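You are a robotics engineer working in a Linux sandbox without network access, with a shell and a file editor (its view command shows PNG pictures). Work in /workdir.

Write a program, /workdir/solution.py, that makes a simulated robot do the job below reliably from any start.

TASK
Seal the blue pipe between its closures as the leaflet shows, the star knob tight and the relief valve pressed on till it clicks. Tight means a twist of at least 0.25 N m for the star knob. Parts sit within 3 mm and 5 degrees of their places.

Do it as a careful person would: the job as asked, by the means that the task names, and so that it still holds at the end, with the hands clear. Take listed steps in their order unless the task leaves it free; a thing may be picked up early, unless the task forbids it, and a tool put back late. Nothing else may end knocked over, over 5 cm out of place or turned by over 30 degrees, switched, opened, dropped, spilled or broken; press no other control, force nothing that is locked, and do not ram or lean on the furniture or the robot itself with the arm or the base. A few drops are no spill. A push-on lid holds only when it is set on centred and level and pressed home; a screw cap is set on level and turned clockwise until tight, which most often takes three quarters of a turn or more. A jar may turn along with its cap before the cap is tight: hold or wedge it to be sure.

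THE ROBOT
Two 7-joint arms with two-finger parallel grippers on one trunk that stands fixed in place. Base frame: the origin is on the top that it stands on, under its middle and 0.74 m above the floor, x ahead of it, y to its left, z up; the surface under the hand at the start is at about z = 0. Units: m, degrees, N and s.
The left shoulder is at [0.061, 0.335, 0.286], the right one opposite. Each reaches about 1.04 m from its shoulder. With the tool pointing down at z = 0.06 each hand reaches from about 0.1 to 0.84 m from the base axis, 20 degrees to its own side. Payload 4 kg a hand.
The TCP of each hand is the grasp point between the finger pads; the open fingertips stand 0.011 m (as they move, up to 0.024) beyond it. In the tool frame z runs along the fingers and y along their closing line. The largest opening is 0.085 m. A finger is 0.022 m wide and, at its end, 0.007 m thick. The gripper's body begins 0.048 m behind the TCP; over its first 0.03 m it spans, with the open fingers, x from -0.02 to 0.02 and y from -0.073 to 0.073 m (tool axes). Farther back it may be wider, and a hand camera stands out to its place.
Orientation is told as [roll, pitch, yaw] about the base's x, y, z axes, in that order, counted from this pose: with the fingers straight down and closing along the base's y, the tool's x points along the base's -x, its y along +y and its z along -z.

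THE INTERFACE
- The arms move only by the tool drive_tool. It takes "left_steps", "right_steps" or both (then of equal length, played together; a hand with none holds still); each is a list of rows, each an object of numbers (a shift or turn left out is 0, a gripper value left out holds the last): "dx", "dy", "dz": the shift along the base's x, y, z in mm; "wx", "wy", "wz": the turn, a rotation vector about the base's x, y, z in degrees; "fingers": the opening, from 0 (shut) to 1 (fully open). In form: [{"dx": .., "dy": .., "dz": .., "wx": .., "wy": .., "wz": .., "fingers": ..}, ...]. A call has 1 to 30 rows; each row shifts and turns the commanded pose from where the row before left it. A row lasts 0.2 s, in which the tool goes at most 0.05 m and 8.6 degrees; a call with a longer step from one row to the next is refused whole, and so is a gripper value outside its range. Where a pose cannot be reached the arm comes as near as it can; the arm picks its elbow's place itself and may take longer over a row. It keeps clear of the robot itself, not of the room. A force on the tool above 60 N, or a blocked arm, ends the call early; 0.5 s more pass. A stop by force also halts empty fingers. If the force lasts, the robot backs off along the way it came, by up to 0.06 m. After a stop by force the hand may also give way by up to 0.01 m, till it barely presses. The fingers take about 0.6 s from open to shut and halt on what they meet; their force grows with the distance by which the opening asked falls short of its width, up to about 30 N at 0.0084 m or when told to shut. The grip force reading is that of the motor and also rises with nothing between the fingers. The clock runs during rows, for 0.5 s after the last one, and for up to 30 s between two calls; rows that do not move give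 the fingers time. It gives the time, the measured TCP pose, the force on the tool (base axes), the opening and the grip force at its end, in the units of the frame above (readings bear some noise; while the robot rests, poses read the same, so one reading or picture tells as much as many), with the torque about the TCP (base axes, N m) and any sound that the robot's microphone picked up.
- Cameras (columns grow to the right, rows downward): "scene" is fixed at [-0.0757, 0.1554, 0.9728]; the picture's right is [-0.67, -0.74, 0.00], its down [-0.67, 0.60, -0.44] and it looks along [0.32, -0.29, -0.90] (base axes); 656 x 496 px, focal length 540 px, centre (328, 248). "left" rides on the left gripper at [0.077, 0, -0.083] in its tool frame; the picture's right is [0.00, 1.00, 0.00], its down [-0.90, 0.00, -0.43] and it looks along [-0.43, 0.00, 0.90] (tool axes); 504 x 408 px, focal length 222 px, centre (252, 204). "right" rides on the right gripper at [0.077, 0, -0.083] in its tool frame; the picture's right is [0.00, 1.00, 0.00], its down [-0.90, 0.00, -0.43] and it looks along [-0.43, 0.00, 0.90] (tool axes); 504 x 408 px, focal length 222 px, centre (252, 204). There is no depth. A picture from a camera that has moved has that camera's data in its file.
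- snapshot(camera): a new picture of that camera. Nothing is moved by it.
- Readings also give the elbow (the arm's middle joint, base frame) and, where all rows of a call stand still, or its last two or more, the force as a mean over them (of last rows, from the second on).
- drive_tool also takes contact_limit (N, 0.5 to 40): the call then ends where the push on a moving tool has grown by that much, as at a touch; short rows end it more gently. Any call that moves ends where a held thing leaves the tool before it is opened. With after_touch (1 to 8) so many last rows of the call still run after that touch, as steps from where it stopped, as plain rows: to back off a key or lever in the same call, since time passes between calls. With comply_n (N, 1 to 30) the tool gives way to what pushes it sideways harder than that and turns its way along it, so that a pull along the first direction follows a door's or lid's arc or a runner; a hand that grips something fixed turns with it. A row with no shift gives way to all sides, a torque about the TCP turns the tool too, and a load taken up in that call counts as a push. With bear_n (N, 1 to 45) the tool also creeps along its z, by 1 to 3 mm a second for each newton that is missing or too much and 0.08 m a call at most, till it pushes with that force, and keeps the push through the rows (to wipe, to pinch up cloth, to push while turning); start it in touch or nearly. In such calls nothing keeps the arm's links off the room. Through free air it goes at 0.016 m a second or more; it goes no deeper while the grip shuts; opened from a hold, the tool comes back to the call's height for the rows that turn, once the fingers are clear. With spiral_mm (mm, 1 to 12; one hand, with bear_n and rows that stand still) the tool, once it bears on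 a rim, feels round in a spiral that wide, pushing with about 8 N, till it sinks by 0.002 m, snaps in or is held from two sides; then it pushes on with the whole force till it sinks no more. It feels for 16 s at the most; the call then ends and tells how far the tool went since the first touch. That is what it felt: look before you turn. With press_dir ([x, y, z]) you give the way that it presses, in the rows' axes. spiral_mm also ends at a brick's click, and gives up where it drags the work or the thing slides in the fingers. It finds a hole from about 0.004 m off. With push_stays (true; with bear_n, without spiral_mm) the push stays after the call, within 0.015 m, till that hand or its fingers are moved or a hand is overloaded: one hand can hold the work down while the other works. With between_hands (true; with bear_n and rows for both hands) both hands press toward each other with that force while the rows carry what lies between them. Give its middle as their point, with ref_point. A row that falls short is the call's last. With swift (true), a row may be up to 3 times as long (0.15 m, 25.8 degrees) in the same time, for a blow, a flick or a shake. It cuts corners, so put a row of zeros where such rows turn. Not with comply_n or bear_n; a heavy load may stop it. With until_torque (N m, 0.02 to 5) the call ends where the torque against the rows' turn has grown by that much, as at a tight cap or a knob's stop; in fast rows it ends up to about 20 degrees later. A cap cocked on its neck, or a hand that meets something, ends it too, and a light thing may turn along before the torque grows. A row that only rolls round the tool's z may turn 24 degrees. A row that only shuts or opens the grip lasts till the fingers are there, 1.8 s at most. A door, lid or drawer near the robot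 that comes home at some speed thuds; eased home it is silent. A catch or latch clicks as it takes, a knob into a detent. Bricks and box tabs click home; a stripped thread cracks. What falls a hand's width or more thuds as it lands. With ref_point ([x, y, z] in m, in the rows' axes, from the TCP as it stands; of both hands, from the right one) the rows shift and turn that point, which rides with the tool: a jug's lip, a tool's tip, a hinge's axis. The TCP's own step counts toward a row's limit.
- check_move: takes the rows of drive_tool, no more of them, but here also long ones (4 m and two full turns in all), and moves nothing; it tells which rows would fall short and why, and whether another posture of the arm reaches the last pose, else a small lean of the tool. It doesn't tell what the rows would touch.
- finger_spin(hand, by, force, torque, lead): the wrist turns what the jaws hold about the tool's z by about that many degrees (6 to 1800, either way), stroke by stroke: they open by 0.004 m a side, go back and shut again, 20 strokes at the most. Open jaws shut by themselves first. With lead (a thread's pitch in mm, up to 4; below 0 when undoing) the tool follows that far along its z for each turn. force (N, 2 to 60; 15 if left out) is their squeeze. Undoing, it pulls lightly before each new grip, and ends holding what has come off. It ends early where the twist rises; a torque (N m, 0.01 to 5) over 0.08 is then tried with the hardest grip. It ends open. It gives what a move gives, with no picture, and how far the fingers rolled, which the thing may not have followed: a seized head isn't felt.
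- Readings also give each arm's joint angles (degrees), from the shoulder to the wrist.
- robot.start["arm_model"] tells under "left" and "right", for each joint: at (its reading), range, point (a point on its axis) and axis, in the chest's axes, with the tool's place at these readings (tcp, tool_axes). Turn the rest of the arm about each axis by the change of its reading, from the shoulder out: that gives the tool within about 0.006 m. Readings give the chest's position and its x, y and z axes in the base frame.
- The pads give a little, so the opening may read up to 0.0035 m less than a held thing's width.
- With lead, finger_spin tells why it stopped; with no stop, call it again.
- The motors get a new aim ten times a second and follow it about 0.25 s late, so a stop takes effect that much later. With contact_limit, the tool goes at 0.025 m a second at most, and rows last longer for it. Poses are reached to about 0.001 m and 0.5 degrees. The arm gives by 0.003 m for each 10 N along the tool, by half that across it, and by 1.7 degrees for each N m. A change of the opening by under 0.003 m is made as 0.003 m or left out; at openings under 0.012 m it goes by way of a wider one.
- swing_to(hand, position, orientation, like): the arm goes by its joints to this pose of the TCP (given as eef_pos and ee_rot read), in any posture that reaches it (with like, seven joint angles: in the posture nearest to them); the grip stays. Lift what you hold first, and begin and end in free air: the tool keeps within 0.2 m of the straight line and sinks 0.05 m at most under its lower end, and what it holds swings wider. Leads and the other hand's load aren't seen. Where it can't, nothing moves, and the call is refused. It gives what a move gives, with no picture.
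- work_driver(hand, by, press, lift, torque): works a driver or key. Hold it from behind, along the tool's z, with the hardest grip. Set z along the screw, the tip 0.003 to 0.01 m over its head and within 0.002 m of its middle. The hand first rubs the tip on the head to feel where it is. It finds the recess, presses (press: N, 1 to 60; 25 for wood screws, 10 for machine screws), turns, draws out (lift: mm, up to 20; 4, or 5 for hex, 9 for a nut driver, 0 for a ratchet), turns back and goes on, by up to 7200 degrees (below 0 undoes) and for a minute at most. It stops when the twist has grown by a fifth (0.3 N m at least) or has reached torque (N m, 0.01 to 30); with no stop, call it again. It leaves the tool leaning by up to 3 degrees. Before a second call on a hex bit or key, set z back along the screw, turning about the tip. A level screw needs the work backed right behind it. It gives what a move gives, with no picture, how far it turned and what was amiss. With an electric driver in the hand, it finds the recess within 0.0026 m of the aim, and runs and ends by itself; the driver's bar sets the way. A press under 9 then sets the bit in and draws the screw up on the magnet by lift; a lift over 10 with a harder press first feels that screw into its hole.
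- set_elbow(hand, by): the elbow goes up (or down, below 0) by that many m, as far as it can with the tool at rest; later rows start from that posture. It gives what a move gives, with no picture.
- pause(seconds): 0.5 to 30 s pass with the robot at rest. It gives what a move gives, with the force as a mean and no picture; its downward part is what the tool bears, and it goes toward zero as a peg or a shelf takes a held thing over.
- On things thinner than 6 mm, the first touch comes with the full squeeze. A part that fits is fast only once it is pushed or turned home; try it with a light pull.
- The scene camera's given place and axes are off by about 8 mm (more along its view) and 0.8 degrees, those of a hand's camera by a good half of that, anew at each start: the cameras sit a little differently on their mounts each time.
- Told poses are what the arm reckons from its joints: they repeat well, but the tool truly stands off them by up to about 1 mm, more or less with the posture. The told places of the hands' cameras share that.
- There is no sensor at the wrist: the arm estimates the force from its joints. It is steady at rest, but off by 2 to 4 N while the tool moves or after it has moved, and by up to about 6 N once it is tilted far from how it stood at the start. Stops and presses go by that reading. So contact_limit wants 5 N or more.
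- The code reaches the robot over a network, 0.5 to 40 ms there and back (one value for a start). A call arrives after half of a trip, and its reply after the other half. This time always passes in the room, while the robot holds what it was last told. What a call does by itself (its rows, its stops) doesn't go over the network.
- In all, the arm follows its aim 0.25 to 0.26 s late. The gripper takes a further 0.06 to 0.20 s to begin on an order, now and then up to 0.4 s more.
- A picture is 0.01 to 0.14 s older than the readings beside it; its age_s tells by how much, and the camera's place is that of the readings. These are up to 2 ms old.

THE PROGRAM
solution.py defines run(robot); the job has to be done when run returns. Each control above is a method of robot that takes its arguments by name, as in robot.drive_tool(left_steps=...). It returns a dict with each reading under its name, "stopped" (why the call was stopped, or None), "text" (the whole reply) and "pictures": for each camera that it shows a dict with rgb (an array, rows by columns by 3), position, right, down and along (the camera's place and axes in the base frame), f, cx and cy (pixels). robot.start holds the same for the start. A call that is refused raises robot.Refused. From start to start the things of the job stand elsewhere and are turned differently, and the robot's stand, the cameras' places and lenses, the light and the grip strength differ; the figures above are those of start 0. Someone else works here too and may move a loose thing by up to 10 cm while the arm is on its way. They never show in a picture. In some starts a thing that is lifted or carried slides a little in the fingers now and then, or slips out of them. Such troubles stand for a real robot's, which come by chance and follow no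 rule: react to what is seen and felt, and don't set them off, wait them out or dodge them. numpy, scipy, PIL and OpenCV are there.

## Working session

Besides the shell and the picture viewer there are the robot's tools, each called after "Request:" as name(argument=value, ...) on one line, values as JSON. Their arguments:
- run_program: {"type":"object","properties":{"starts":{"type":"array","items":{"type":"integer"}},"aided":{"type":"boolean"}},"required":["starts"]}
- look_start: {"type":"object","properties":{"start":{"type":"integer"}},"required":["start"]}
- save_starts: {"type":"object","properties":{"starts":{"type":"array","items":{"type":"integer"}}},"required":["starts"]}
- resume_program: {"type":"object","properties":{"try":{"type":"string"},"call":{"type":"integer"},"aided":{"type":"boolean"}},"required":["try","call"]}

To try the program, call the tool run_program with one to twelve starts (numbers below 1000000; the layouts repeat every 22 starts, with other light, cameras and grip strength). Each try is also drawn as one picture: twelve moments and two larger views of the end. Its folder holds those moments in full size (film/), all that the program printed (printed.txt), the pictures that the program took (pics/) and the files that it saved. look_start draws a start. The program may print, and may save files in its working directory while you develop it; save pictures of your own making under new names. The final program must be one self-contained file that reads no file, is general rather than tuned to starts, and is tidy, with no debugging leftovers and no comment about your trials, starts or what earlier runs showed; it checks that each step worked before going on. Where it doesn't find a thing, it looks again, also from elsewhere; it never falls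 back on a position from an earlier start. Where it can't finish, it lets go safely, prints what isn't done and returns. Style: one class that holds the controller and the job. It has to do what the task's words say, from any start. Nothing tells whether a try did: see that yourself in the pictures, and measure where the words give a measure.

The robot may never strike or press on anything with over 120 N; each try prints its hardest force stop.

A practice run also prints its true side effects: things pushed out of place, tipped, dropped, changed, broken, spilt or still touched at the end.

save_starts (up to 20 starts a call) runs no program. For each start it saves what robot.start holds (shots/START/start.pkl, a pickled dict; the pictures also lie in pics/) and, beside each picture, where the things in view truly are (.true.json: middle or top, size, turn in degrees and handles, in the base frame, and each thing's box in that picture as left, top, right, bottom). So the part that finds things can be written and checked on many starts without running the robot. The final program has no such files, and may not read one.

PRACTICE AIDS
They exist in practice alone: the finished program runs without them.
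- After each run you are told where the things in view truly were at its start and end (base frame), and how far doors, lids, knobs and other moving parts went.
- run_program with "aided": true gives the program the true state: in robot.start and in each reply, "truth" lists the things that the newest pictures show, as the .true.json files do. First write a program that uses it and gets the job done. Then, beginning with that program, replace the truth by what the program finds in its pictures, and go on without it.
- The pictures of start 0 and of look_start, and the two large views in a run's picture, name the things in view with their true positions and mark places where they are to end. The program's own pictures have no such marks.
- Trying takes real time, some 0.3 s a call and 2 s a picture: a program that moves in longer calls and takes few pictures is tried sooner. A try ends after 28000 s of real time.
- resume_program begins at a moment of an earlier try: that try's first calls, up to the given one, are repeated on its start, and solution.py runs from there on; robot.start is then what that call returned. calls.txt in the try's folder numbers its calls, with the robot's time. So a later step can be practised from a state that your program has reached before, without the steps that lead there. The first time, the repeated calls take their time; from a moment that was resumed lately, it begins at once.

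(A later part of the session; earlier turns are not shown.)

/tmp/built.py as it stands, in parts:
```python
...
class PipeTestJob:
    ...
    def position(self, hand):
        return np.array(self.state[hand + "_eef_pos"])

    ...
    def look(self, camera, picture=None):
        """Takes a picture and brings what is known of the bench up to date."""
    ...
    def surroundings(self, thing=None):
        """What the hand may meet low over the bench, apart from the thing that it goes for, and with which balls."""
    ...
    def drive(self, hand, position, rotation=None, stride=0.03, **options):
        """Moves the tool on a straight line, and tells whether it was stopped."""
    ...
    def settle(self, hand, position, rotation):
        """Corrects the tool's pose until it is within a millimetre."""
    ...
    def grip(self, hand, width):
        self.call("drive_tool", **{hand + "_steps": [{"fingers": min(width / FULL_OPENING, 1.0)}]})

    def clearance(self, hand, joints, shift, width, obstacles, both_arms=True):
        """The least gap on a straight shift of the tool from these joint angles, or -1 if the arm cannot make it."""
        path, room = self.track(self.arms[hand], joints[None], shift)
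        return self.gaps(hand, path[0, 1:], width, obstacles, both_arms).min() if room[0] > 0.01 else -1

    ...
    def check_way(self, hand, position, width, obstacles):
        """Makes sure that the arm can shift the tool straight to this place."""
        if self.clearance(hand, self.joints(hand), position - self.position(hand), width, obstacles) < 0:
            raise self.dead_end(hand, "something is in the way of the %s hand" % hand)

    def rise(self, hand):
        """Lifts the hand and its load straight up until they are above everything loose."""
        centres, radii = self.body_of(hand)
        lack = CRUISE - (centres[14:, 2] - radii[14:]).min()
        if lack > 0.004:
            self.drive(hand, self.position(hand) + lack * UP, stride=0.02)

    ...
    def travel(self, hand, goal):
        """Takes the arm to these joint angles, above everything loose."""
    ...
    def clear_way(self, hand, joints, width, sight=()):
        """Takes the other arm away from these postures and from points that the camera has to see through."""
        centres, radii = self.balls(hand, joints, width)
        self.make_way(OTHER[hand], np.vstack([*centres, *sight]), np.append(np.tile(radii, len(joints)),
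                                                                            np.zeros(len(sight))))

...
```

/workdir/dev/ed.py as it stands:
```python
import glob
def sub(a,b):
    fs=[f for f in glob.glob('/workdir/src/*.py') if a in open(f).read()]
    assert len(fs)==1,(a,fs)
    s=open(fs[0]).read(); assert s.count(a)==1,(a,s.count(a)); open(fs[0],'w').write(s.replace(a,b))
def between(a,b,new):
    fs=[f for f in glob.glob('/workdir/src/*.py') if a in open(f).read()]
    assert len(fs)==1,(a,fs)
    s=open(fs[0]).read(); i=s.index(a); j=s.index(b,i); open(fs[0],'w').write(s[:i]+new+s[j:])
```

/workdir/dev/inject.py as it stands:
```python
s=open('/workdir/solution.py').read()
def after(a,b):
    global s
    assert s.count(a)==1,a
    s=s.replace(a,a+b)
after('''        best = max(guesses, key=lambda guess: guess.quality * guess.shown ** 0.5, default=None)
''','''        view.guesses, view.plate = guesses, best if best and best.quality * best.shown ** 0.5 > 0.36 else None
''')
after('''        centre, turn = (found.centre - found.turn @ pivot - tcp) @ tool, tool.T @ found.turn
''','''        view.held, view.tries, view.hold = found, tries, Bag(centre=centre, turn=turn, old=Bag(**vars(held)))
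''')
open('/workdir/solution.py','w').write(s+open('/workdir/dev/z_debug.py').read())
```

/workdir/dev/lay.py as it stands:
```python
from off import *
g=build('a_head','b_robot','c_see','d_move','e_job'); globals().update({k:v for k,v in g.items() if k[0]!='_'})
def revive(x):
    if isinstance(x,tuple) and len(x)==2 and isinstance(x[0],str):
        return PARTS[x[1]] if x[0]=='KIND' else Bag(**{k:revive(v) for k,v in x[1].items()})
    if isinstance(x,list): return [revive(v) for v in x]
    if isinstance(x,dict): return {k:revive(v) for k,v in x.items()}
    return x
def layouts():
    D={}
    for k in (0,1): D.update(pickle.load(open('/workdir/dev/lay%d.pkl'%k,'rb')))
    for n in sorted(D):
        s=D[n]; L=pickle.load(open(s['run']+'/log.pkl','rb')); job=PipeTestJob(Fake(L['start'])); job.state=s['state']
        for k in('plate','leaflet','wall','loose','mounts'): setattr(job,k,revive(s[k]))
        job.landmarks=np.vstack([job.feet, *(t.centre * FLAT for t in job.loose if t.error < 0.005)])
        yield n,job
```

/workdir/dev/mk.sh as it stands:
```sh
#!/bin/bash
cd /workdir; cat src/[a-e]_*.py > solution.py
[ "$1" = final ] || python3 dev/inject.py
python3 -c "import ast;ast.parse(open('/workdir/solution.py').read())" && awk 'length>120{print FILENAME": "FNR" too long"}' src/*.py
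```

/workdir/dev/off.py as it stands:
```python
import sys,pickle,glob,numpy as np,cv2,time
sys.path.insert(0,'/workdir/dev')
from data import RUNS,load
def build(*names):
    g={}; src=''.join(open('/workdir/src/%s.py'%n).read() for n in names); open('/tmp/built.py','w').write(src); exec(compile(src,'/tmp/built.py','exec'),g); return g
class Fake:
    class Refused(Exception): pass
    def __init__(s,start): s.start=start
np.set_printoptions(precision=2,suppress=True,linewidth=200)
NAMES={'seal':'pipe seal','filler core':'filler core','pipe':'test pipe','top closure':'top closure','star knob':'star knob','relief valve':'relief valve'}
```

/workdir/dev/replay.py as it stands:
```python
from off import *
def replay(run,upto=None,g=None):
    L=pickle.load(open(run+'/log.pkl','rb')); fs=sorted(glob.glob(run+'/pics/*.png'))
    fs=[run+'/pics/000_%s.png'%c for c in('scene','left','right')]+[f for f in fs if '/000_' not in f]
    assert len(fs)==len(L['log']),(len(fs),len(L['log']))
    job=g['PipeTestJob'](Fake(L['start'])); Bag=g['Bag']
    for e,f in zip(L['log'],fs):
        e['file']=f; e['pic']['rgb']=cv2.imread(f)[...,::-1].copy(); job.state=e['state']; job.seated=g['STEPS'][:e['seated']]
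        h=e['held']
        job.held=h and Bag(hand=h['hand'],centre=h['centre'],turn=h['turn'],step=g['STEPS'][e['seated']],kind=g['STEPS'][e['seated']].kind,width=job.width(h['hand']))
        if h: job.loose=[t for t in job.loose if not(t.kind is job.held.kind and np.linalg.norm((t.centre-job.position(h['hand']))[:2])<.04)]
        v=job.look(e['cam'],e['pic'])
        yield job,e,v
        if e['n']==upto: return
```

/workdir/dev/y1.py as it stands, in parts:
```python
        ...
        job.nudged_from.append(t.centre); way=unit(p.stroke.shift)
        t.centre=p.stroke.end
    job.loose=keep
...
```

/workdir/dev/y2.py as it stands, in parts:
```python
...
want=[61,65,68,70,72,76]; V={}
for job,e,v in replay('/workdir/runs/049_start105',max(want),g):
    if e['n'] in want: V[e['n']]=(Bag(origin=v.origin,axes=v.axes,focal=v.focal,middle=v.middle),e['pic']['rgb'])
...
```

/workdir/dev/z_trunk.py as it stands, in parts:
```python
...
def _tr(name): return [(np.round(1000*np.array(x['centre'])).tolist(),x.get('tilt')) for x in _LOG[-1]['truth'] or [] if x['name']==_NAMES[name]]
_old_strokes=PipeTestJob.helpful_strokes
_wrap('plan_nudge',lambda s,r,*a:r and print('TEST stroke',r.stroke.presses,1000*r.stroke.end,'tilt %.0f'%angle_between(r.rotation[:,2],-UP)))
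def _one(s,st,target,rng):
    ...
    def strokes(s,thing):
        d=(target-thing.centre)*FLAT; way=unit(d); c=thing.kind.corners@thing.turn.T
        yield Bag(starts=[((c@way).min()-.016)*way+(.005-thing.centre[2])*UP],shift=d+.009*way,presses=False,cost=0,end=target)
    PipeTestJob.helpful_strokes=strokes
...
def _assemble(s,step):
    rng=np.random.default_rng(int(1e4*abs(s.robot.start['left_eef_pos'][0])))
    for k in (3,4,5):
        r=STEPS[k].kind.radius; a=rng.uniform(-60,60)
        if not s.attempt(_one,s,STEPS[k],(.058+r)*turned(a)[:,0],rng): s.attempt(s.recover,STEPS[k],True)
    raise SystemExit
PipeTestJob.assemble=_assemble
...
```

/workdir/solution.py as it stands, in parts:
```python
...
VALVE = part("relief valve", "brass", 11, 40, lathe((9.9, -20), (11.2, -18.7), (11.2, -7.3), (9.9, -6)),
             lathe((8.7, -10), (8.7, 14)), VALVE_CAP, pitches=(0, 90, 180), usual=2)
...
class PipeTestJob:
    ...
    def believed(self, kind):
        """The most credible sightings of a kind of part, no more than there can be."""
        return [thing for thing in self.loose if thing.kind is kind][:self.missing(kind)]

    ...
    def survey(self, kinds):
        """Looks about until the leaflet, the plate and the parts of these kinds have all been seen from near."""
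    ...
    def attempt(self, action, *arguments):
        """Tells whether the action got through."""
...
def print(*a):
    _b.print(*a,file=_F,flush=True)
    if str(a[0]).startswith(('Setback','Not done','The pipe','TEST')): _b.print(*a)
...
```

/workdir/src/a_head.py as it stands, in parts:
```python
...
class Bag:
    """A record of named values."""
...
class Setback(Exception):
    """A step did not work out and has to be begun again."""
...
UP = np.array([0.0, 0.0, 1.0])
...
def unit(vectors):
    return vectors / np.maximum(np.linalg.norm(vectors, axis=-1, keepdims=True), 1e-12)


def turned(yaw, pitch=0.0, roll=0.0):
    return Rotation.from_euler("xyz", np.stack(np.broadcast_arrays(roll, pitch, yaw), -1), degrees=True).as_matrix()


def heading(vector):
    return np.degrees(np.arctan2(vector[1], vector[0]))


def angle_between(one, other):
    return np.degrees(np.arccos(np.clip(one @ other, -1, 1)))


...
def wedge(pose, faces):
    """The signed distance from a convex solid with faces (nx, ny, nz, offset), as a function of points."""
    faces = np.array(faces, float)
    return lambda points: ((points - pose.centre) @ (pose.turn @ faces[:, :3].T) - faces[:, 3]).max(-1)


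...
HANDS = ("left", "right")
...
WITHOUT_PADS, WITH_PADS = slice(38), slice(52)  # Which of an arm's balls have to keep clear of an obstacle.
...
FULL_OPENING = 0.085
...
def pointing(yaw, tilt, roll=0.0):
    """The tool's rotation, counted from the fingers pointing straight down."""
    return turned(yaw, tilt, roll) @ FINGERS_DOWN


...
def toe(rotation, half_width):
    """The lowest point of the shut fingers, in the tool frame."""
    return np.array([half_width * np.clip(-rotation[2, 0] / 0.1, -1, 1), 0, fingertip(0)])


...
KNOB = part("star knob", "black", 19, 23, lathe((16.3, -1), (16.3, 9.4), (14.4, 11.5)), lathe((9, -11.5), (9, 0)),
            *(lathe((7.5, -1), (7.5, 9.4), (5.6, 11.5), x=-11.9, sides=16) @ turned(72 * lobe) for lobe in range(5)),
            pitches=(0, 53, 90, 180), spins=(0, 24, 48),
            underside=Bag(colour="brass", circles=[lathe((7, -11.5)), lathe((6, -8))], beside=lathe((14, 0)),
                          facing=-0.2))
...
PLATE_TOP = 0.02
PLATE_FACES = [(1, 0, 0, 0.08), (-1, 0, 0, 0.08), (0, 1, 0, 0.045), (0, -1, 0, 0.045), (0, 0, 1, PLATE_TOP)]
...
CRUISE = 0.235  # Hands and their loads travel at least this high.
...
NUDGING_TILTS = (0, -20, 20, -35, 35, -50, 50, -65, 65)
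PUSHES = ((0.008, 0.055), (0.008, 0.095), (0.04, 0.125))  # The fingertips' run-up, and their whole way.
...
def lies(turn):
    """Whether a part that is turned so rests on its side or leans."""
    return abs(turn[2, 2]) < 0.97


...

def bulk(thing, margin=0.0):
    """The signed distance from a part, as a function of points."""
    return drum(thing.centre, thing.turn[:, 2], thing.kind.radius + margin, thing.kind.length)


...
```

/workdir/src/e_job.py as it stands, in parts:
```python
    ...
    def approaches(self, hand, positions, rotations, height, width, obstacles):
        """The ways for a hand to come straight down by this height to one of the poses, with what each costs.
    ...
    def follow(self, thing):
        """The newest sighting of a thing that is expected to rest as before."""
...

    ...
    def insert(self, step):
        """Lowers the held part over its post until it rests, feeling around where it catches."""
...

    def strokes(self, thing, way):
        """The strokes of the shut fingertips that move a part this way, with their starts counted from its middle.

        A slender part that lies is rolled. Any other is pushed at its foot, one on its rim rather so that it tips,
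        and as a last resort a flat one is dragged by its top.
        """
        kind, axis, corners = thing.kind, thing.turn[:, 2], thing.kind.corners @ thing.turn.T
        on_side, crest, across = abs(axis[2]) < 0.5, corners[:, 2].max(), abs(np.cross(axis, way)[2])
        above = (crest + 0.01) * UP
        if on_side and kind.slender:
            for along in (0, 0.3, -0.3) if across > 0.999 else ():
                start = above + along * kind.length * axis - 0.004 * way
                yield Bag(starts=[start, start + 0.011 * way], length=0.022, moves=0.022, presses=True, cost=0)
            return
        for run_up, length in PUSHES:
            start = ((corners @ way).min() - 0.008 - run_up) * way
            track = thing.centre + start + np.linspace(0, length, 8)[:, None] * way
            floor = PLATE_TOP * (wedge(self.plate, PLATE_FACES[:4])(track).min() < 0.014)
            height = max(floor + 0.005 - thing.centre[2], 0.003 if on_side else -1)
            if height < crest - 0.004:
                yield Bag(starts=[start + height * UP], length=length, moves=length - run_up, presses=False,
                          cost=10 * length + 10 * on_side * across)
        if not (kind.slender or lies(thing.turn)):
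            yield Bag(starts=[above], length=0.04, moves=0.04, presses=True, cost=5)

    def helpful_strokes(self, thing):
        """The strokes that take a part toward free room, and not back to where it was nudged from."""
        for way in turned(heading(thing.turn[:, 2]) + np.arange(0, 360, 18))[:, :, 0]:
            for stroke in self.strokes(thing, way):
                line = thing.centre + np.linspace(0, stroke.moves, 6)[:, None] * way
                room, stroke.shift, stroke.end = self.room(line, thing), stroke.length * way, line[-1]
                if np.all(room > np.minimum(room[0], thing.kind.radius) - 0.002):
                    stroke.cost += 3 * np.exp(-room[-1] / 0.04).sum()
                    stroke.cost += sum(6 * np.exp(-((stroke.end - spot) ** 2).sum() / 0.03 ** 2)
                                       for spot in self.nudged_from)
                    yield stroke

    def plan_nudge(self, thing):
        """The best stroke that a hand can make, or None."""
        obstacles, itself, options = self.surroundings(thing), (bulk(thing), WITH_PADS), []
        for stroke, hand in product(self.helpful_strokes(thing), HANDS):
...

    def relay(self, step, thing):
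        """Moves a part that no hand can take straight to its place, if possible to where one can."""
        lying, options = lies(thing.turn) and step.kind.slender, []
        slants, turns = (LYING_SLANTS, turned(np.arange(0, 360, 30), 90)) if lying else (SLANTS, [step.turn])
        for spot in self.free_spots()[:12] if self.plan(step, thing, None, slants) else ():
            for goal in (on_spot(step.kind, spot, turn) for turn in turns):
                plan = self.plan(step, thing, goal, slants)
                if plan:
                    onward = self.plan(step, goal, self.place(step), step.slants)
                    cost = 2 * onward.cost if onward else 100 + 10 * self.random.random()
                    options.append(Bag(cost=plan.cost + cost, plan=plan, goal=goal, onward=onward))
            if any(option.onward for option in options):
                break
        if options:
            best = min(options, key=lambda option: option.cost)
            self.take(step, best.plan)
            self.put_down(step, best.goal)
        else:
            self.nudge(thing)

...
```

```bash
cd /workdir; python3 - <<'EOF'
import sys; sys.path.insert(0,'/workdir/dev')
from ed import *
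between('''    def strokes(self, thing, way):''','''    def relay(''','''    def strokes(self, thing, way):
        """The strokes of the shut fingertips that move a part this way.

        A slender part that lies is rolled. Any other is pushed at its foot, one on its rim rather so that it tips,
        and as a last resort a flat one is dragged by its top.
        """
        kind, axis, corners = thing.kind, thing.turn[:, 2], thing.kind.corners @ thing.turn.T
        on_side, crest, across = abs(axis[2]) < 0.5, corners[:, 2].max(), abs(np.cross(axis, way)[2])
        above = (crest + 0.01) * UP
        if on_side and kind.slender:
            for along in (0, 0.3, -0.3) if across > 0.999 else ():
                start = above + along * kind.length * axis - 0.004 * way
                yield pressing([start, start + 0.011 * way], 0.022 * way, cost=0)
            return
        for run_up, length in PUSHES:
            start = ((corners @ way).min() - 0.008 - run_up) * way
            track = thing.centre + start + np.linspace(0, length, 8)[:, None] * way
            floor = PLATE_TOP * (wedge(self.plate, PLATE_FACES[:4])(track).min() < 0.014)
            height = max(floor + 0.005 - thing.centre[2], 0.003 if on_side else -1)
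            if height < crest - 0.004:
                yield pushing(start + height * UP, length * way, run_up, cost=10 * length + 10 * on_side * across)
        if not (kind.slender or lies(thing.turn)):
            yield pressing([above], 0.05 * way, cost=5)

    def helpful_strokes(self, thing):
        """The strokes that take a part toward free room, and not back to where it was nudged from."""
        for way in turned(heading(thing.turn[:, 2]) + np.arange(0, 360, 18))[:, :, 0]:
            for stroke in self.strokes(thing, way):
                line = thing.centre + np.linspace(0, 1, 6)[:, None] * stroke.effect
                room = self.room(line, thing)
                if np.all(room > np.minimum(room[0], thing.kind.radius) - 0.002):
                    stroke.cost += 3 * np.exp(-room[-1] / 0.04).sum()
                    for spot in self.nudged_from:
                        stroke.cost += 6 * np.exp(-((line[-1] - spot) ** 2).sum() / 0.03 ** 2)
                    yield stroke

    def plan_nudge(self, thing):
        """The best stroke that a hand can make, or None."""
        obstacles, itself, options = self.surroundings(thing), [(bulk(thing), WITH_PADS)], []
        for stroke, hand in product(self.helpful_strokes(thing), HANDS):
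            yaws, tilts = np.meshgrid(heading(stroke.shift) + np.arange(0, 360, 30), NUDGING_TILTS)
            rotations = pointing(yaws.ravel(), tilts.ravel())
            entries = [thing.centre + stroke.entry - rotation @ toe(rotation, 0.007) for rotation in rotations]
            for way in self.approaches(hand, np.array(entries), rotations, CRUISE, 0, obstacles + itself):
                way.cost += stroke.cost + angle_between(way.rotation[:, 2], -UP) / 30
                options.append(Bag(hand=hand, stroke=stroke, obstacles=obstacles + itself * stroke.presses, **vars(way)))
        return next((way for way in sorted(options, key=lambda way: way.cost)
                     if self.clearance(way.hand, way.path[0], way.stroke.sweep, 0, way.obstacles, False) > 0.003), None)

    def nudge(self, thing):
        """Moves a part that no hand can take with the shut fingertips."""
        plan = self.plan_nudge(thing)
        if not plan:
            raise Setback("no hand gets to the %s" % thing.kind.name)
        hand, rotation, stroke = plan.hand, plan.rotation, plan.stroke
        self.clear_way(hand, plan.path[[0, -1]], FULL_OPENING)
        self.grip(hand, 0)
        self.travel(hand, plan.path[-1])
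        for height in (0.1, 0.0):
            self.look(hand)
            thing = self.follow(thing)
            origin = thing.centre - rotation @ toe(rotation, 0.007)
            entry = origin + stroke.entry
            self.check_way(hand, entry, 0, self.surroundings(thing))
            if self.drive(hand, entry + height * UP, rotation, **({} if height else {"contact_limit": 8})):
                raise Setback(self.state["stopped"])
        self.check_way(hand, entry + stroke.sweep, 0, self.surroundings(thing))
        try:
            for start in origin + stroke.starts:
                self.settle(hand, start, rotation)
                if stroke.presses:
                    self.drive(hand, start - 0.014 * UP, stride=0.002, contact_limit=5)
                    self.drive(hand, self.position(hand) - 0.002 * UP)
                self.drive(hand, self.position(hand) + stroke.shift, stride=0.002, contact_limit=10)
                if stroke.presses:
                    self.drive(hand, self.position(hand) + 0.01 * UP, stride=0.003)
        finally:
            self.drive(hand, entry + 0.005 * UP, stride=0.005)
        self.loose.remove(thing)
        self.nudged_from.append(thing.centre)
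        self.search_around = thing.centre + stroke.effect
        self.rise(hand)
        self.grip(hand, FULL_OPENING)
        self.look(hand)

''')
sub('''def bulk(thing, margin=0.0):''','''def pushing(start, shift, run_up, cost):
    """A stroke of the fingertips against a part's side. They come down at its start, counted from the part's middle."""
    return Bag(presses=False, starts=[start], shift=shift, effect=shift - run_up * unit(shift), entry=start,
               sweep=shift, cost=cost)


def pressing(starts, shift, cost):
    """Strokes over a part's top. The fingertips come down where they end, so that they get in under an overhang."""
    entry = starts[-1] + shift
    return Bag(presses=True, starts=starts, shift=shift, effect=shift, entry=entry, sweep=starts[0] - entry, cost=cost)


def bulk(thing, margin=0.0):''')
s=open('/workdir/dev/z_trunk.py').read()
s=s.replace("yield Bag(starts=[((c@way).min()-.016)*way+(.005-thing.centre[2])*UP],shift=d+.009*way,presses=False,cost=0,end=target)","yield pushing(((c@way).min()-.016)*way+(.005-thing.centre[2])*UP,d+.006*way,.006,0)").replace('r.stroke.end','r.stroke.effect')
open('/workdir/dev/z_trunk.py','w').write(s)
EOF
dev/mk.sh; cd dev; sed -i 's/t.centre=p.stroke.end/t.centre=t.centre+p.stroke.effect/' y1.py; (time timeout 570 python3 y1.py 0 240 > /tmp/y1_0.txt) 2>&1 | grep real & timeout 570 python3 y1.py 1 240 > /tmp/y1_1.txt; wait; cat /tmp/y1_?.txt | awk '{print $3,$4}' | sort | uniq -c; cat /tmp/y1_?.txt | grep -v direct | sort -k3,4
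```

```text
src/e_job.py: 427 too long
real	5m47.011s
     34 closure direct
      3 closure ok
      1 knob FAIL
     41 knob direct
      9 knob ok
     44 pipe direct
      1 pipe ok
      1 seal FAIL
     44 seal direct
      6 seal ok
      1 valve FAIL
     30 valve direct
     13 valve ok
184 10 closure ok [[52, 55], [121, 5]] 26s
188 9 closure ok [[72, -25], [87, 19]] 19s
75 12 closure ok [[103, 17], [118, -31]] 18s
133 3 knob FAIL [[70, 22], [70, 22], [70, 22]] 70s
105 17 knob ok [[63, -49], [113, 20]] 23s
145 10 knob ok [[-57, 65], [-102, 50], [-152, -19]] 61s
151 12 knob ok [[104, 40], [75, 81]] 15s
169 13 knob ok [[91, -18], [117, 62]] 29s
170 17 knob ok [[75, 30], [25, 98]] 25s
198 8 knob ok [[-20, -64], [20, -94]] 11s
210 20 knob ok [[-21, 64], [20, 93]] 11s
31 16 knob ok [[-5, -70], [36, -100]] 22s
41 20 knob ok [[43, -65], [93, -65]] 21s
2 18 pipe ok [[-56, 54], [-137, 28]] 18s
177 12 seal FAIL [[62, 33], [62, 33], [62, 33]] 64s
102 8 seal ok [[73, 5], [89, -79]] 24s
168 12 seal ok [[24, 66], [70, 55]] 25s
218 2 seal ok [[59, -54], [87, -17], [103, 28]] 44s
61 11 seal ok [[88, -32], [58, -69]] 23s
9 18 seal ok [[83, 29], [129, -42]] 28s
95 6 seal ok [[76, -14], [78, 33], [125, 16]] 46s
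25 4 valve FAIL [[-10, -80], [10, -70], [-10, -80], [10, -70], [-10, -80], [10, -70], [-10, -80], [10, -70]] 12s
11 7 valve ok [[110, -26], [117, -46]] 3s
136 8 valve ok [[80, -35], [101, -42], [122, -48]] 5s
140 3 valve ok [[114, -53], [131, -67]] 3s
166 15 valve ok [[67, -58], [88, -65]] 3s
201 6 valve ok [[98, -33], [117, -23]] 3s
207 1 valve ok [[33, 61], [49, 77], [65, 92]] 4s
215 1 valve ok [[81, 40], [84, 62], [88, 84], [91, 105]] 9s
216 8 valve ok [[100, -12], [111, -31], [123, -49]] 6s
7 19 valve ok [[33, -72], [50, -86]] 2s
76 6 valve ok [[-8, 105], [-8, 127]] 3s
78 3 valve ok [[-13, 86], [-20, 107]] 2s
81 12 valve ok [[-19, 79], [-7, 98]] 2s
93 5 valve ok [[52, -69], [70, -81]] 2s
```

```bash
cd /workdir; python3 - <<'EOF'
import sys; sys.path.insert(0,'/workdir/dev')
from ed import *
sub('''                options.append(Bag(hand=hand, stroke=stroke, obstacles=obstacles + itself * stroke.presses, **vars(way)))
''','''                way.obstacles = obstacles + itself * stroke.presses
                options.append(Bag(hand=hand, stroke=stroke, **vars(way)))
''')
s=open('/workdir/dev/z_trunk.py').read()
s=s.replace("    raise SystemExit","""    s.survey([VALVE])
    for t in s.believed(VALVE):
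        if lies(t.turn):
            print('TEST valve',1000*t.centre); s.attempt(s.nudge,t); s.survey([VALVE]); print('TEST rolled',_tr('relief valve'))
    raise SystemExit""")
open('/workdir/dev/z_trunk.py','w').write(s)
EOF
dev/mk.sh; cat dev/z_trunk.py >> solution.py
```

```text
(no output)
```

Request:
run_program(starts=[105,2,1,6], aided=true)

```text
start 105: the program ran to its end; ended at 536 s after 261 calls; force stops 0; side effects: none; picture: runs/054_start105/film.png
truly, at the start (base frame, m): bottom closure middle [0.181, 0.196, 0.094], turned 144.0 degrees; pipe seal middle [-0.037, 0.335, 0.008], turned -122.0 degrees; filler core middle [0.192, 0.355, 0.065], turned -72.0 degrees; test pipe middle [0.122, 0.438, 0.06], turned -61.0 degrees; pipe seal middle [0.149, -0.047, 0.008], turned -91.0 degrees; top closure middle [-0.013, -0.114, 0.01], turned -83.0 degrees; star knob middle [0.09, 0.056, 0.012], turned -80.0 degrees; relief valve middle [0.255, -0.121, 0.011], turned 146.0 degrees; leaflet middle [0.461, 0.255, 0.133], turned -99.0 degrees; reagent bottle middle [0.54, -0.29, 0.078], turned -105.0 degrees
truly, at the end (base frame, m): bottom closure middle [0.181, 0.196, 0.094], turned 144.0 degrees; pipe seal middle [-0.037, 0.335, 0.008], turned -122.0 degrees; filler core middle [0.192, 0.355, 0.065], turned -72.0 degrees; test pipe middle [0.122, 0.438, 0.06], turned -61.0 degrees; pipe seal middle [0.149, -0.047, 0.008], turned -91.0 degrees; top closure middle [0.271, 0.266, 0.01], turned -82.0 degrees; star knob middle [0.135, 0.065, 0.012], turned -18.0 degrees; relief valve middle [0.24, -0.144, 0.011], turned -125.0 degrees; reagent bottle middle [0.54, -0.29, 0.078], turned -105.0 degrees; retain box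 middle [0.54, -0.47, 0.038], turned -93.0 degrees
Setback: the seal is not where it was
TEST stroke False [26.4 75.6  0. ] tilt 0
TEST shoved top closure [ 42.5 -72.5  -0. ] [([42.0, -71.0, 10.0], 0)]
TEST at [ 41.2 -71.4  10. ] [([42.0, -71.0, 10.0], 0)]
Setback: again
TEST at [270.8 266.1  10. ] [([271.0, 266.0, 10.0], 0)]
TEST freed top closure 1
TEST stroke False [-71.8  33.7   0. ] tilt 35
TEST shoved star knob [55.1 53.8  0. ] [([51.0, 49.0, 12.0], 0)]
TEST at [51.9 49.2 11.5] [([51.0, 49.0, 12.0], 0)]
TEST stroke True [39.1 31.1  0. ] tilt 50
Setback: again
TEST at [61.  53.2 11.5] [([57.0, 52.0, 14.0], 42)]
TEST stroke False [-66.2  53.3   0. ] tilt 35
Setback: again
TEST at [  1.4 110.7  11.5] [([-1.0, 113.0, 14.0], 46)]
Setback: the star knob is not where it was
TEST at [ -0.5 111.4  15.8] [([-1.0, 113.0, 14.0], 46)]
Setback: again
TEST at [128.6  76.   11.5] [([130.0, 76.0, 12.0], 0)]
Setback: again
TEST at [ 56.5 138.6  11.5] [([56.0, 139.0, 12.0], 0)]
Setback: again
TEST STUCK star knob
TEST valve [ 254.5 -120.5   11.2]
TEST stroke True [-12.5 -18.1   0. ] tilt 0
TEST rolled [([240.0, -144.0, 11.0], 90)]

start 2: the program ran to its end; ended at 605 s after 241 calls; force stops 0; side effects: none; picture: runs/054_start2/film.png
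truly, at the start (base frame, m): bottom closure middle [0.209, 0.013, 0.094], turned -110.0 degrees; pipe seal middle [0.029, 0.245, 0.008], turned 88.0 degrees; filler core middle [0.053, 0.139, 0.065], turned -82.0 degrees; test pipe middle [0.163, 0.208, 0.06], turned 48.0 degrees; pipe seal middle [0.079, -0.102, 0.008], turned -110.0 degrees; top closure middle [-0.008, -0.205, 0.01], turned -102.0 degrees; star knob middle [0.242, -0.171, 0.012], turned -91.0 degrees; relief valve middle [0.147, -0.269, 0.02], turned -102.0 degrees; leaflet middle [0.416, -0.059, 0.133], turned -97.0 degrees; reagent bottle middle [0.54, -0.39, 0.078], turned -105.0 degrees; retain box middle [0.54, -0.57, 0.038], turned -93.0 degrees
truly, at the end (base frame, m): bottom closure middle [0.209, 0.013, 0.094], turned -110.0 degrees; pipe seal middle [0.029, 0.245, 0.008], turned 88.0 degrees; filler core middle [0.053, 0.139, 0.065], turned -82.0 degrees; test pipe middle [0.163, 0.208, 0.06], turned 48.0 degrees; pipe seal middle [0.118, -0.127, 0.008], turned -78.0 degrees; top closure middle [0.061, -0.23, 0.01], turned -100.0 degrees; star knob middle [0.058, 0.056, 0.014], turned 54.0 degrees; relief valve middle [0.147, -0.269, 0.02], turned -102.0 degrees; core peg middle [0.053, 0.139, 0.016], turned -82.0 degrees; leaflet middle [0.416, -0.059, 0.133], turned -97.0 degrees
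TEST stroke False [10.2 79.6  0. ] tilt 35
TEST shoved upper seal [ 52.9 -57.3  -0. ] []
TEST at [ 45.5 -54.2   8. ] []
TEST stroke True [ 17. -47.   0.] tilt 50
Setback: again
TEST at [ 48.7 -64.    8. ] [([29.0, 245.0, 8.0], 0), ([49.0, -64.0, 8.0], 180)]
TEST stroke False [66.2 53.3  0. ] tilt 35
Setback: again
TEST at [117.2  -6.8   8. ] [([29.0, 245.0, 8.0], 0), ([118.0, -6.0, 8.0], 180)]
Setback: again
TEST at [ 118.4 -126.8    8. ] [([29.0, 245.0, 8.0], 0), ([118.0, -127.0, 8.0], 180)]
TEST freed upper seal 3
Setback: something is in the way of the left hand
TEST stroke False [-73.8 -29.5   0. ] tilt 50
TEST shoved star knob [47.9 60.3  0. ] [([49.0, 61.0, 12.0], 0)]
TEST at [48.9 60.4 11.5] [([49.0, 61.0, 12.0], 0)]
TEST stroke True [ 48.4 -12.6  -0. ] tilt 20
Setback: again
TEST at [60.  55.7 11.5] [([58.0, 56.0, 14.0], 42)]
TEST stroke True [49.7 -5.1  0. ] tilt 20
Setback: again
TEST at [60.1 55.8 11.5] [([58.0, 56.0, 14.0], 42)]
TEST stroke True [ 46.5 -18.3   0. ] tilt 20
Setback: again
TEST at [60.4 55.2 11.5] [([58.0, 56.0, 14.0], 42)]
TEST stroke True [50.   1.4  0. ] tilt 20
Setback: again
TEST at [60.6 55.4 11.5] [([58.0, 56.0, 14.0], 42)]
TEST stroke True [49.2 -8.8  0. ] tilt 20
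Setback: again
TEST at [60.3 55.3 11.5] [([58.0, 56.0, 14.0], 42)]
TEST stroke True [49.1 -9.5  0. ] tilt 20
Setback: again
TEST STUCK star knob

start 1: the program ran to its end; ended at 220 s after 125 calls; force stops 0; side effects: none; picture: runs/054_start1/film.png
truly, at the start (base frame, m): bottom closure middle [0.179, 0.08, 0.094], turned 104.0 degrees; pipe seal middle [0.166, 0.234, 0.008], turned -52.0 degrees; filler core middle [0.267, 0.328, 0.065], turned -75.0 degrees; test pipe middle [0.185, 0.314, 0.06], turned -52.0 degrees; pipe seal middle [0.204, -0.081, 0.008], turned -112.0 degrees; top closure middle [0.126, -0.164, 0.01], turned -18.0 degrees; star knob middle [0.332, -0.086, 0.012], turned -75.0 degrees; leaflet middle [0.51, 0.09, 0.133], turned -99.0 degrees; reagent bottle middle [0.59, -0.34, 0.078], turned -105.0 degrees; core peg middle [0.267, 0.328, 0.016], turned -75.0 degrees
truly, at the end (base frame, m): bottom closure middle [0.179, 0.08, 0.094], turned 104.0 degrees; pipe seal middle [0.166, 0.234, 0.008], turned -52.0 degrees; filler core middle [0.267, 0.328, 0.065], turned -75.0 degrees; test pipe middle [0.185, 0.314, 0.06], turned -52.0 degrees; pipe seal middle [0.076, 0.104, 0.008], turned -133.0 degrees; top closure middle [0.076, -0.118, 0.01], turned -15.0 degrees; star knob middle [0.309, 0.17, 0.012], turned 103.0 degrees; relief valve middle [0.237, -0.146, 0.011], turned 119.0 degrees; leaflet middle [0.51, 0.09, 0.133], turned -99.0 degrees; reagent bottle middle [0.59, -0.34, 0.078], turned -105.0 degrees
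Setback: no hand gets to the seal
Setback: the top closure is not where it was
TEST stroke False [-79.   11.3   0. ] tilt 20
TEST shoved star knob [ 60.7 -47.4  -0. ] [([65.0, -69.0, 12.0], 0)]
TEST at [ 65.2 -68.9  11.5] [([65.0, -69.0, 12.0], 0)]
Setback: again
TEST at [308.6 170.2  11.5] [([309.0, 170.0, 12.0], 0)]
TEST freed star knob 1
TEST valve [ 246.9 -162.8   11.2]
TEST stroke True [-10.7  19.2   0. ] tilt 0
TEST rolled [([237.0, -146.0, 11.0], 90)]

start 6: the program ran to its end; ended at 978 s after 470 calls; force stops 0; side effects: none; picture: runs/054_start6/film.png
truly, at the start (base frame, m): bottom closure middle [0.193, 0.079, 0.094], turned -68.0 degrees; pipe seal middle [0.04, 0.133, 0.008], turned 25.0 degrees; filler core middle [0.246, 0.294, 0.065], turned -119.0 degrees; test pipe middle [0.233, 0.401, 0.06], turned 28.0 degrees; pipe seal middle [0.145, -0.093, 0.008], turned -112.0 degrees; top closure middle [0.13, -0.168, 0.01], turned -104.0 degrees; star knob middle [0.242, -0.108, 0.012], turned -99.0 degrees; relief valve middle [0.335, -0.104, 0.011], turned 68.0 degrees; leaflet middle [0.471, 0.124, 0.133], turned -89.0 degrees; reagent bottle middle [0.59, -0.34, 0.078], turned -105.0 degrees; core peg middle [0.246, 0.294, 0.016], turned -119.0 degrees
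truly, at the end (base frame, m): bottom closure middle [0.193, 0.079, 0.094], turned -68.0 degrees; pipe seal middle [0.05, 0.074, 0.008], turned 27.0 degrees; filler core middle [0.246, 0.294, 0.065], turned -119.0 degrees; test pipe middle [0.233, 0.401, 0.06], turned 28.0 degrees; pipe seal middle [0.286, 0.134, 0.008], turned -126.0 degrees; top closure middle [0.067, 0.058, 0.019], turned 15.0 degrees; star knob middle [0.217, -0.106, 0.012], turned -96.0 degrees; relief valve middle [0.321, -0.098, 0.011], turned 158.0 degrees; leaflet middle [0.471, 0.124, 0.133], turned -89.0 degrees; reagent bottle middle [0.59, -0.34, 0.078], turned -105.0 degrees
TEST stroke False [-53.9  60.    0. ] tilt 35
TEST shoved upper seal [72.1 29.6  0. ] [([40.0, 133.0, 8.0], 0), ([108.0, -9.0, 8.0], 180)]
TEST at [108.6  -9.3   8. ] [([40.0, 133.0, 8.0], 0), ([108.0, -9.0, 8.0], 180)]
Setback: again
TEST at [ 39.7 133.7   8. ] [([40.0, 133.0, 8.0], 0), ([286.0, 134.0, 8.0], 180)]
Setback: the grip on the seal failed
TEST at [ 40.1 131.9   8. ] [([40.0, 133.0, 8.0], 0), ([286.0, 134.0, 8.0], 180)]
Setback: the grip on the seal failed
TEST at [ 40.9 133.6   8. ] [([40.0, 133.0, 8.0], 0), ([286.0, 134.0, 8.0], 180)]
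Setback: the grip on the seal failed
TEST at [ 40.1 133.1   8. ] [([40.0, 133.0, 8.0], 0), ([286.0, 134.0, 8.0], 180)]
Setback: the grip on the seal failed
TEST at [ 40.1 133.6   8. ] [([40.0, 133.0, 8.0], 0), ([286.0, 134.0, 8.0], 180)]
Setback: the grip on the seal failed
TEST STUCK upper seal
TEST stroke False [ 20.6 -80.5   0. ] tilt 20
TEST shoved top closure [68.7 48.4  0. ] [([73.0, 45.0, 19.0], 22)]
TEST at [74.7 42.9 10. ] [([73.0, 45.0, 19.0], 22)]
Setback: the top closure is not where it was
TEST at [67.6 44.2 10. ] [([73.0, 45.0, 19.0], 22)]
Setback: the top closure is not to be seen
TEST at [74.5 43.1 10. ] [([73.0, 45.0, 19.0], 22)]
Setback: the top closure is not where it was
TEST at [73.8 45.7 10. ] [([73.0, 45.0, 19.0], 22)]
Setback: the top closure is not where it was
TEST at [64.9 39.7 10. ] [([73.0, 45.0, 19.0], 22)]
TEST stroke True [12.2 48.5  0. ] tilt 35
Setback: something is in the way of the right hand
TEST at [73.7 43.9 10. ] [([73.0, 45.0, 19.0], 22)]
Setback: the top closure is not where it was
TEST STUCK top closure
TEST stroke False [-41.2  68.8   0. ] tilt 35
TEST shoved star knob [75.6 14.6  0. ] [([71.0, 14.0, 12.0], 0)]
TEST at [69.3 14.2 11.5] [([71.0, 14.0, 12.0], 0)]
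TEST stroke True [ 46.  -19.6  -0. ] tilt 65
Setback: again
TEST at [115.8  -5.5  11.5] [([116.0, -5.0, 12.0], 0)]
Setback: again
TEST at [ 216.7 -105.8   11.5] [([217.0, -106.0, 12.0], 0)]
TEST freed star knob 2
TEST valve [ 334.2 -103.7   11.2]
TEST stroke True [-20.4   8.3   0. ] tilt 0
TEST rolled [([321.0, -98.0, 11.0], 90)]
```

```bash
cd /workdir; grep -oh "knob\[[^|]*T[0-9]\+" runs/*/debug.txt | sed 's/.* \(p[0-9]*\) .* \(T[0-9]*\)/\2 \1/' | sort | uniq -c | sort -k2.2n | awk '{printf "%s:%s(%s) ", $2,$3,$1}'; echo; grep -l "knob\[[^|]*T[45][0-9]" runs/*/debug.txt; grep "knob\[[^|]*T4[0-9]" runs/054_start2/debug.txt | grep -o "knob\[[^|]*" | head -30
```

```text
T1:p0(1) T179:p179(1) T19:p0(1) T42:p37(1) T42:p38(1) T43:p31(1) T43:p42(1) T43:p88(1) T43:p91(1) T45:p44(1) T45:p88(1) T46:p0(1) T46:p81(1) T46:p87(1) T80:p78(1) T90:p0(1) T90:p114(1) T90:p123(1) T90:p125(1) T90:p142(1) T90:p146(1) T90:p179(1) T90:p53(1) T90:p85(1) T90:p87(1) T42:p36(2) T45:p45(2) T90:p124(2) T90:p138(2) T90:p88(2) T90:p52(3) T43:p0(4) T43:p53(4) T45:p52(4) T90:p91(4) T42:p52(5) T46:p52(5) T43:p52(7) T90:p89(13) T90:p90(22) T42:p0(23) 
runs/043_start3/debug.txt
runs/044_start6/debug.txt
runs/052_start2/debug.txt
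runs/052_start5/debug.txt
runs/052_start8/debug.txt
runs/053_start2/debug.txt
runs/054_start105/debug.txt
runs/054_start2/debug.txt
knob[60. 56.] p0 q0.67 l0.02 u1.5 e[ 2.  -0.3 -2.5] T42
knob[60. 56.] p0 q0.79 l0.15 u1.7 e[ 2.2 -0.3 -2.5] T42 
knob[60. 55.] p0 q0.53 l0.10 u1.3 e[ 1.9 -0.7 -2.5] T42
knob[60. 56.] p0 q0.76 l0.12 u1.6 e[ 2.1 -0.2 -2.5] T42 
knob[60. 55.] p0 q0.80 l0.15 u2.0 e[ 2.2 -1.1 -2.5] T42 
knob[60. 56.] p0 q0.75 l0.15 u1.5 e[ 2.3 -0.3 -2.5] T42
knob[60. 55.] p0 q0.77 l0.12 u1.8 e[ 2.4 -0.8 -2.5] T42 
knob[60. 55.] p0 q0.83 l0.15 u1.7 e[ 2.3 -1.  -2.5] T42 
knob[61. 55.] p0 q0.83 l0.15 u1.2 e[ 2.6 -0.6 -2.5] T42 
knob[61. 55.] p0 q0.81 l0.12 u1.6 e[ 2.6 -0.6 -2.5] T42 
knob[60. 56.] p0 q0.82 l0.15 u1.7 e[ 2.3 -0.3 -2.5] T42 
knob[60. 55.] p0 q0.58 l0.15 u1.3 e[ 1.7 -0.7 -2.5] T42
knob[60. 55.] p0 q0.80 l0.15 u1.6 e[ 2.3 -0.7 -2.5] T42 
knob[60. 56.] p0 q0.83 l0.15 u1.7 e[ 2.3 -0.3 -2.5] T42 
knob[60. 55.] p0 q0.53 l0.13 u1.3 e[ 2.1 -0.6 -2.5] T42
knob[60. 55.] p0 q0.79 l0.15 u1.6 e[ 2.2 -0.6 -2.5] T42 
```

```bash
cd /workdir/dev; cat > y4.py <<'EOF'
from lay import *
from replay import replay
import sys
pitch=int(sys.argv[1]); KNOB.pitches=(0,pitch,90,180)
for run in ('054_start2','052_start2','052_start5','052_start8','054_start105','053_start2','043_start3','044_start6'):
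    out=[]
    try:
      for job,e,v in replay('/workdir/runs/'+run,None,g):
        T=[x for x in e['truth'] or [] if x['name']=='star knob']
        if T and 30<T[0].get('tilt',0)<60:
            if KNOB not in job.fallen: job.fallen.append(KNOB); continue
            for t in job.loose:
                if t.kind is KNOB and t.in_sight and np.linalg.norm(t.centre-T[0]['centre'])<.03: out.append('%d/%.2f/%.0f'%(angle_between(t.turn[:,2],UP),t.credit,1000*np.linalg.norm((t.centre-T[0]['centre'])[:2])))
    except Exception as x: out.append(repr(x))
    print(pitch,run,' '.join(out),flush=True)
EOF
timeout 570 python3 y4.py 53 > /tmp/a.txt & timeout 570 python3 y4.py 45 > /tmp/b.txt; wait; cat /tmp/a.txt /tmp/b.txt
```

```text
53 054_start2 0/0.79/2 53/0.70/4 52/0.76/1 0/0.80/2 0/0.75/2 0/0.77/3 0/0.83/2 0/0.83/3 0/0.82/3 0/0.82/2 0/0.58/2 0/0.81/2 0/0.83/2 52/0.67/4 0/0.79/2
53 052_start2 
53 052_start5 
53 052_start8 
53 054_start105 0/0.68/4 0/0.64/4 0/0.89/3 44/0.76/2 52/0.80/2 52/0.71/1 87/0.74/1 52/0.57/0
53 053_start2 
53 043_start3 52/0.72/4 52/0.72/4 52/0.71/2 0/0.68/1 0/0.68/1 0/0.69/2 52/0.66/2 52/0.66/2 0/0.70/3 0/0.73/4 0/0.58/3 0/0.42/1
53 044_start6 53/0.82/6 52/0.80/1 52/0.78/1 52/0.78/1 52/0.88/0 52/0.75/1 53/0.72/6 53/0.72/6 91/0.96/1 0/0.88/2 0/0.88/2 52/0.88/4 0/0.75/3 0/0.75/3 88/1.05/2 52/0.96/1 42/0.82/1 88/0.89/3 52/1.09/2 45/1.11/1 52/0.85/0 52/0.79/1 52/0.75/1 44/0.70/0 45/0.58/1
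45 054_start2 0/0.79/2 44/0.70/2 44/0.84/2 44/0.86/1 44/0.83/0 44/0.85/1 44/0.88/0 44/0.87/0 44/0.88/0 44/0.88/0 44/0.77/0 44/0.84/0 44/0.87/0 44/0.76/0 44/0.83/2
45 052_start2 
45 052_start5 
45 052_start8 
45 054_start105 0/0.68/4 0/0.64/4 45/0.91/1 45/0.87/2 45/0.87/2 45/0.83/1 45/0.73/1 45/0.53/1
45 053_start2 
45 043_start3 44/0.73/3 44/0.73/3 44/0.77/2 44/0.75/2 44/0.75/2 44/0.72/3 44/0.69/2 44/0.69/2 44/0.77/0 44/0.84/1 44/0.71/1 44/0.54/0
45 044_start6 44/0.88/0 44/0.89/1 44/0.88/1 44/0.88/1 44/0.90/1 44/0.85/1 44/0.82/1 44/0.82/1 44/0.85/1 44/0.89/1 44/0.89/1 44/0.89/1 44/0.83/1 44/0.83/1 88/1.05/2 110/0.94/2 89/0.72/1 88/0.89/3 125/0.80/2 45/0.88/1 45/0.90/0 45/0.89/1 45/0.87/1 44/0.81/0 45/0.68/1
```

```bash
cd /workdir/dev; cat > y5.py <<'EOF'
from lay import *
from replay import replay
import sys,collections
pitch=int(sys.argv[1]); KNOB.pitches=(0,pitch,90,180); C=collections.Counter()
for run in sorted(glob.glob('/workdir/runs/049_start*'))+sorted(glob.glob('/workdir/runs/052_start[18]')):
    try:
      for job,e,v in replay(run,52,g):
        T=[x for x in e['truth'] or [] if x['name']=='star knob']
        for t in job.loose:
            if t.kind is KNOB and t.in_sight:
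                near=T and np.linalg.norm(t.centre-T[0]['centre'])<.04
                if near and T[0].get('tilt',0)>10: continue
                C[('true' if near else 'ghost','near' if t.error<.004 else 'far',int(angle_between(t.turn[:,2],UP)/45+.5)*45)]+=1
    except Exception as x: print(run,repr(x))
print(pitch,sorted(C.items()))
EOF
timeout 570 python3 y5.py 53 > /tmp/a.txt & timeout 570 python3 y5.py 45 > /tmp/b.txt; wait; cat /tmp/a.txt /tmp/b.txt
```

```text
53 [(('ghost', 'far', 0), 5), (('ghost', 'far', 45), 4), (('ghost', 'near', 0), 10), (('true', 'far', 0), 11), (('true', 'near', 0), 236)]
45 [(('ghost', 'far', 0), 5), (('ghost', 'far', 45), 2), (('ghost', 'near', 0), 10), (('true', 'far', 0), 10), (('true', 'far', 45), 2), (('true', 'near', 0), 236)]
```

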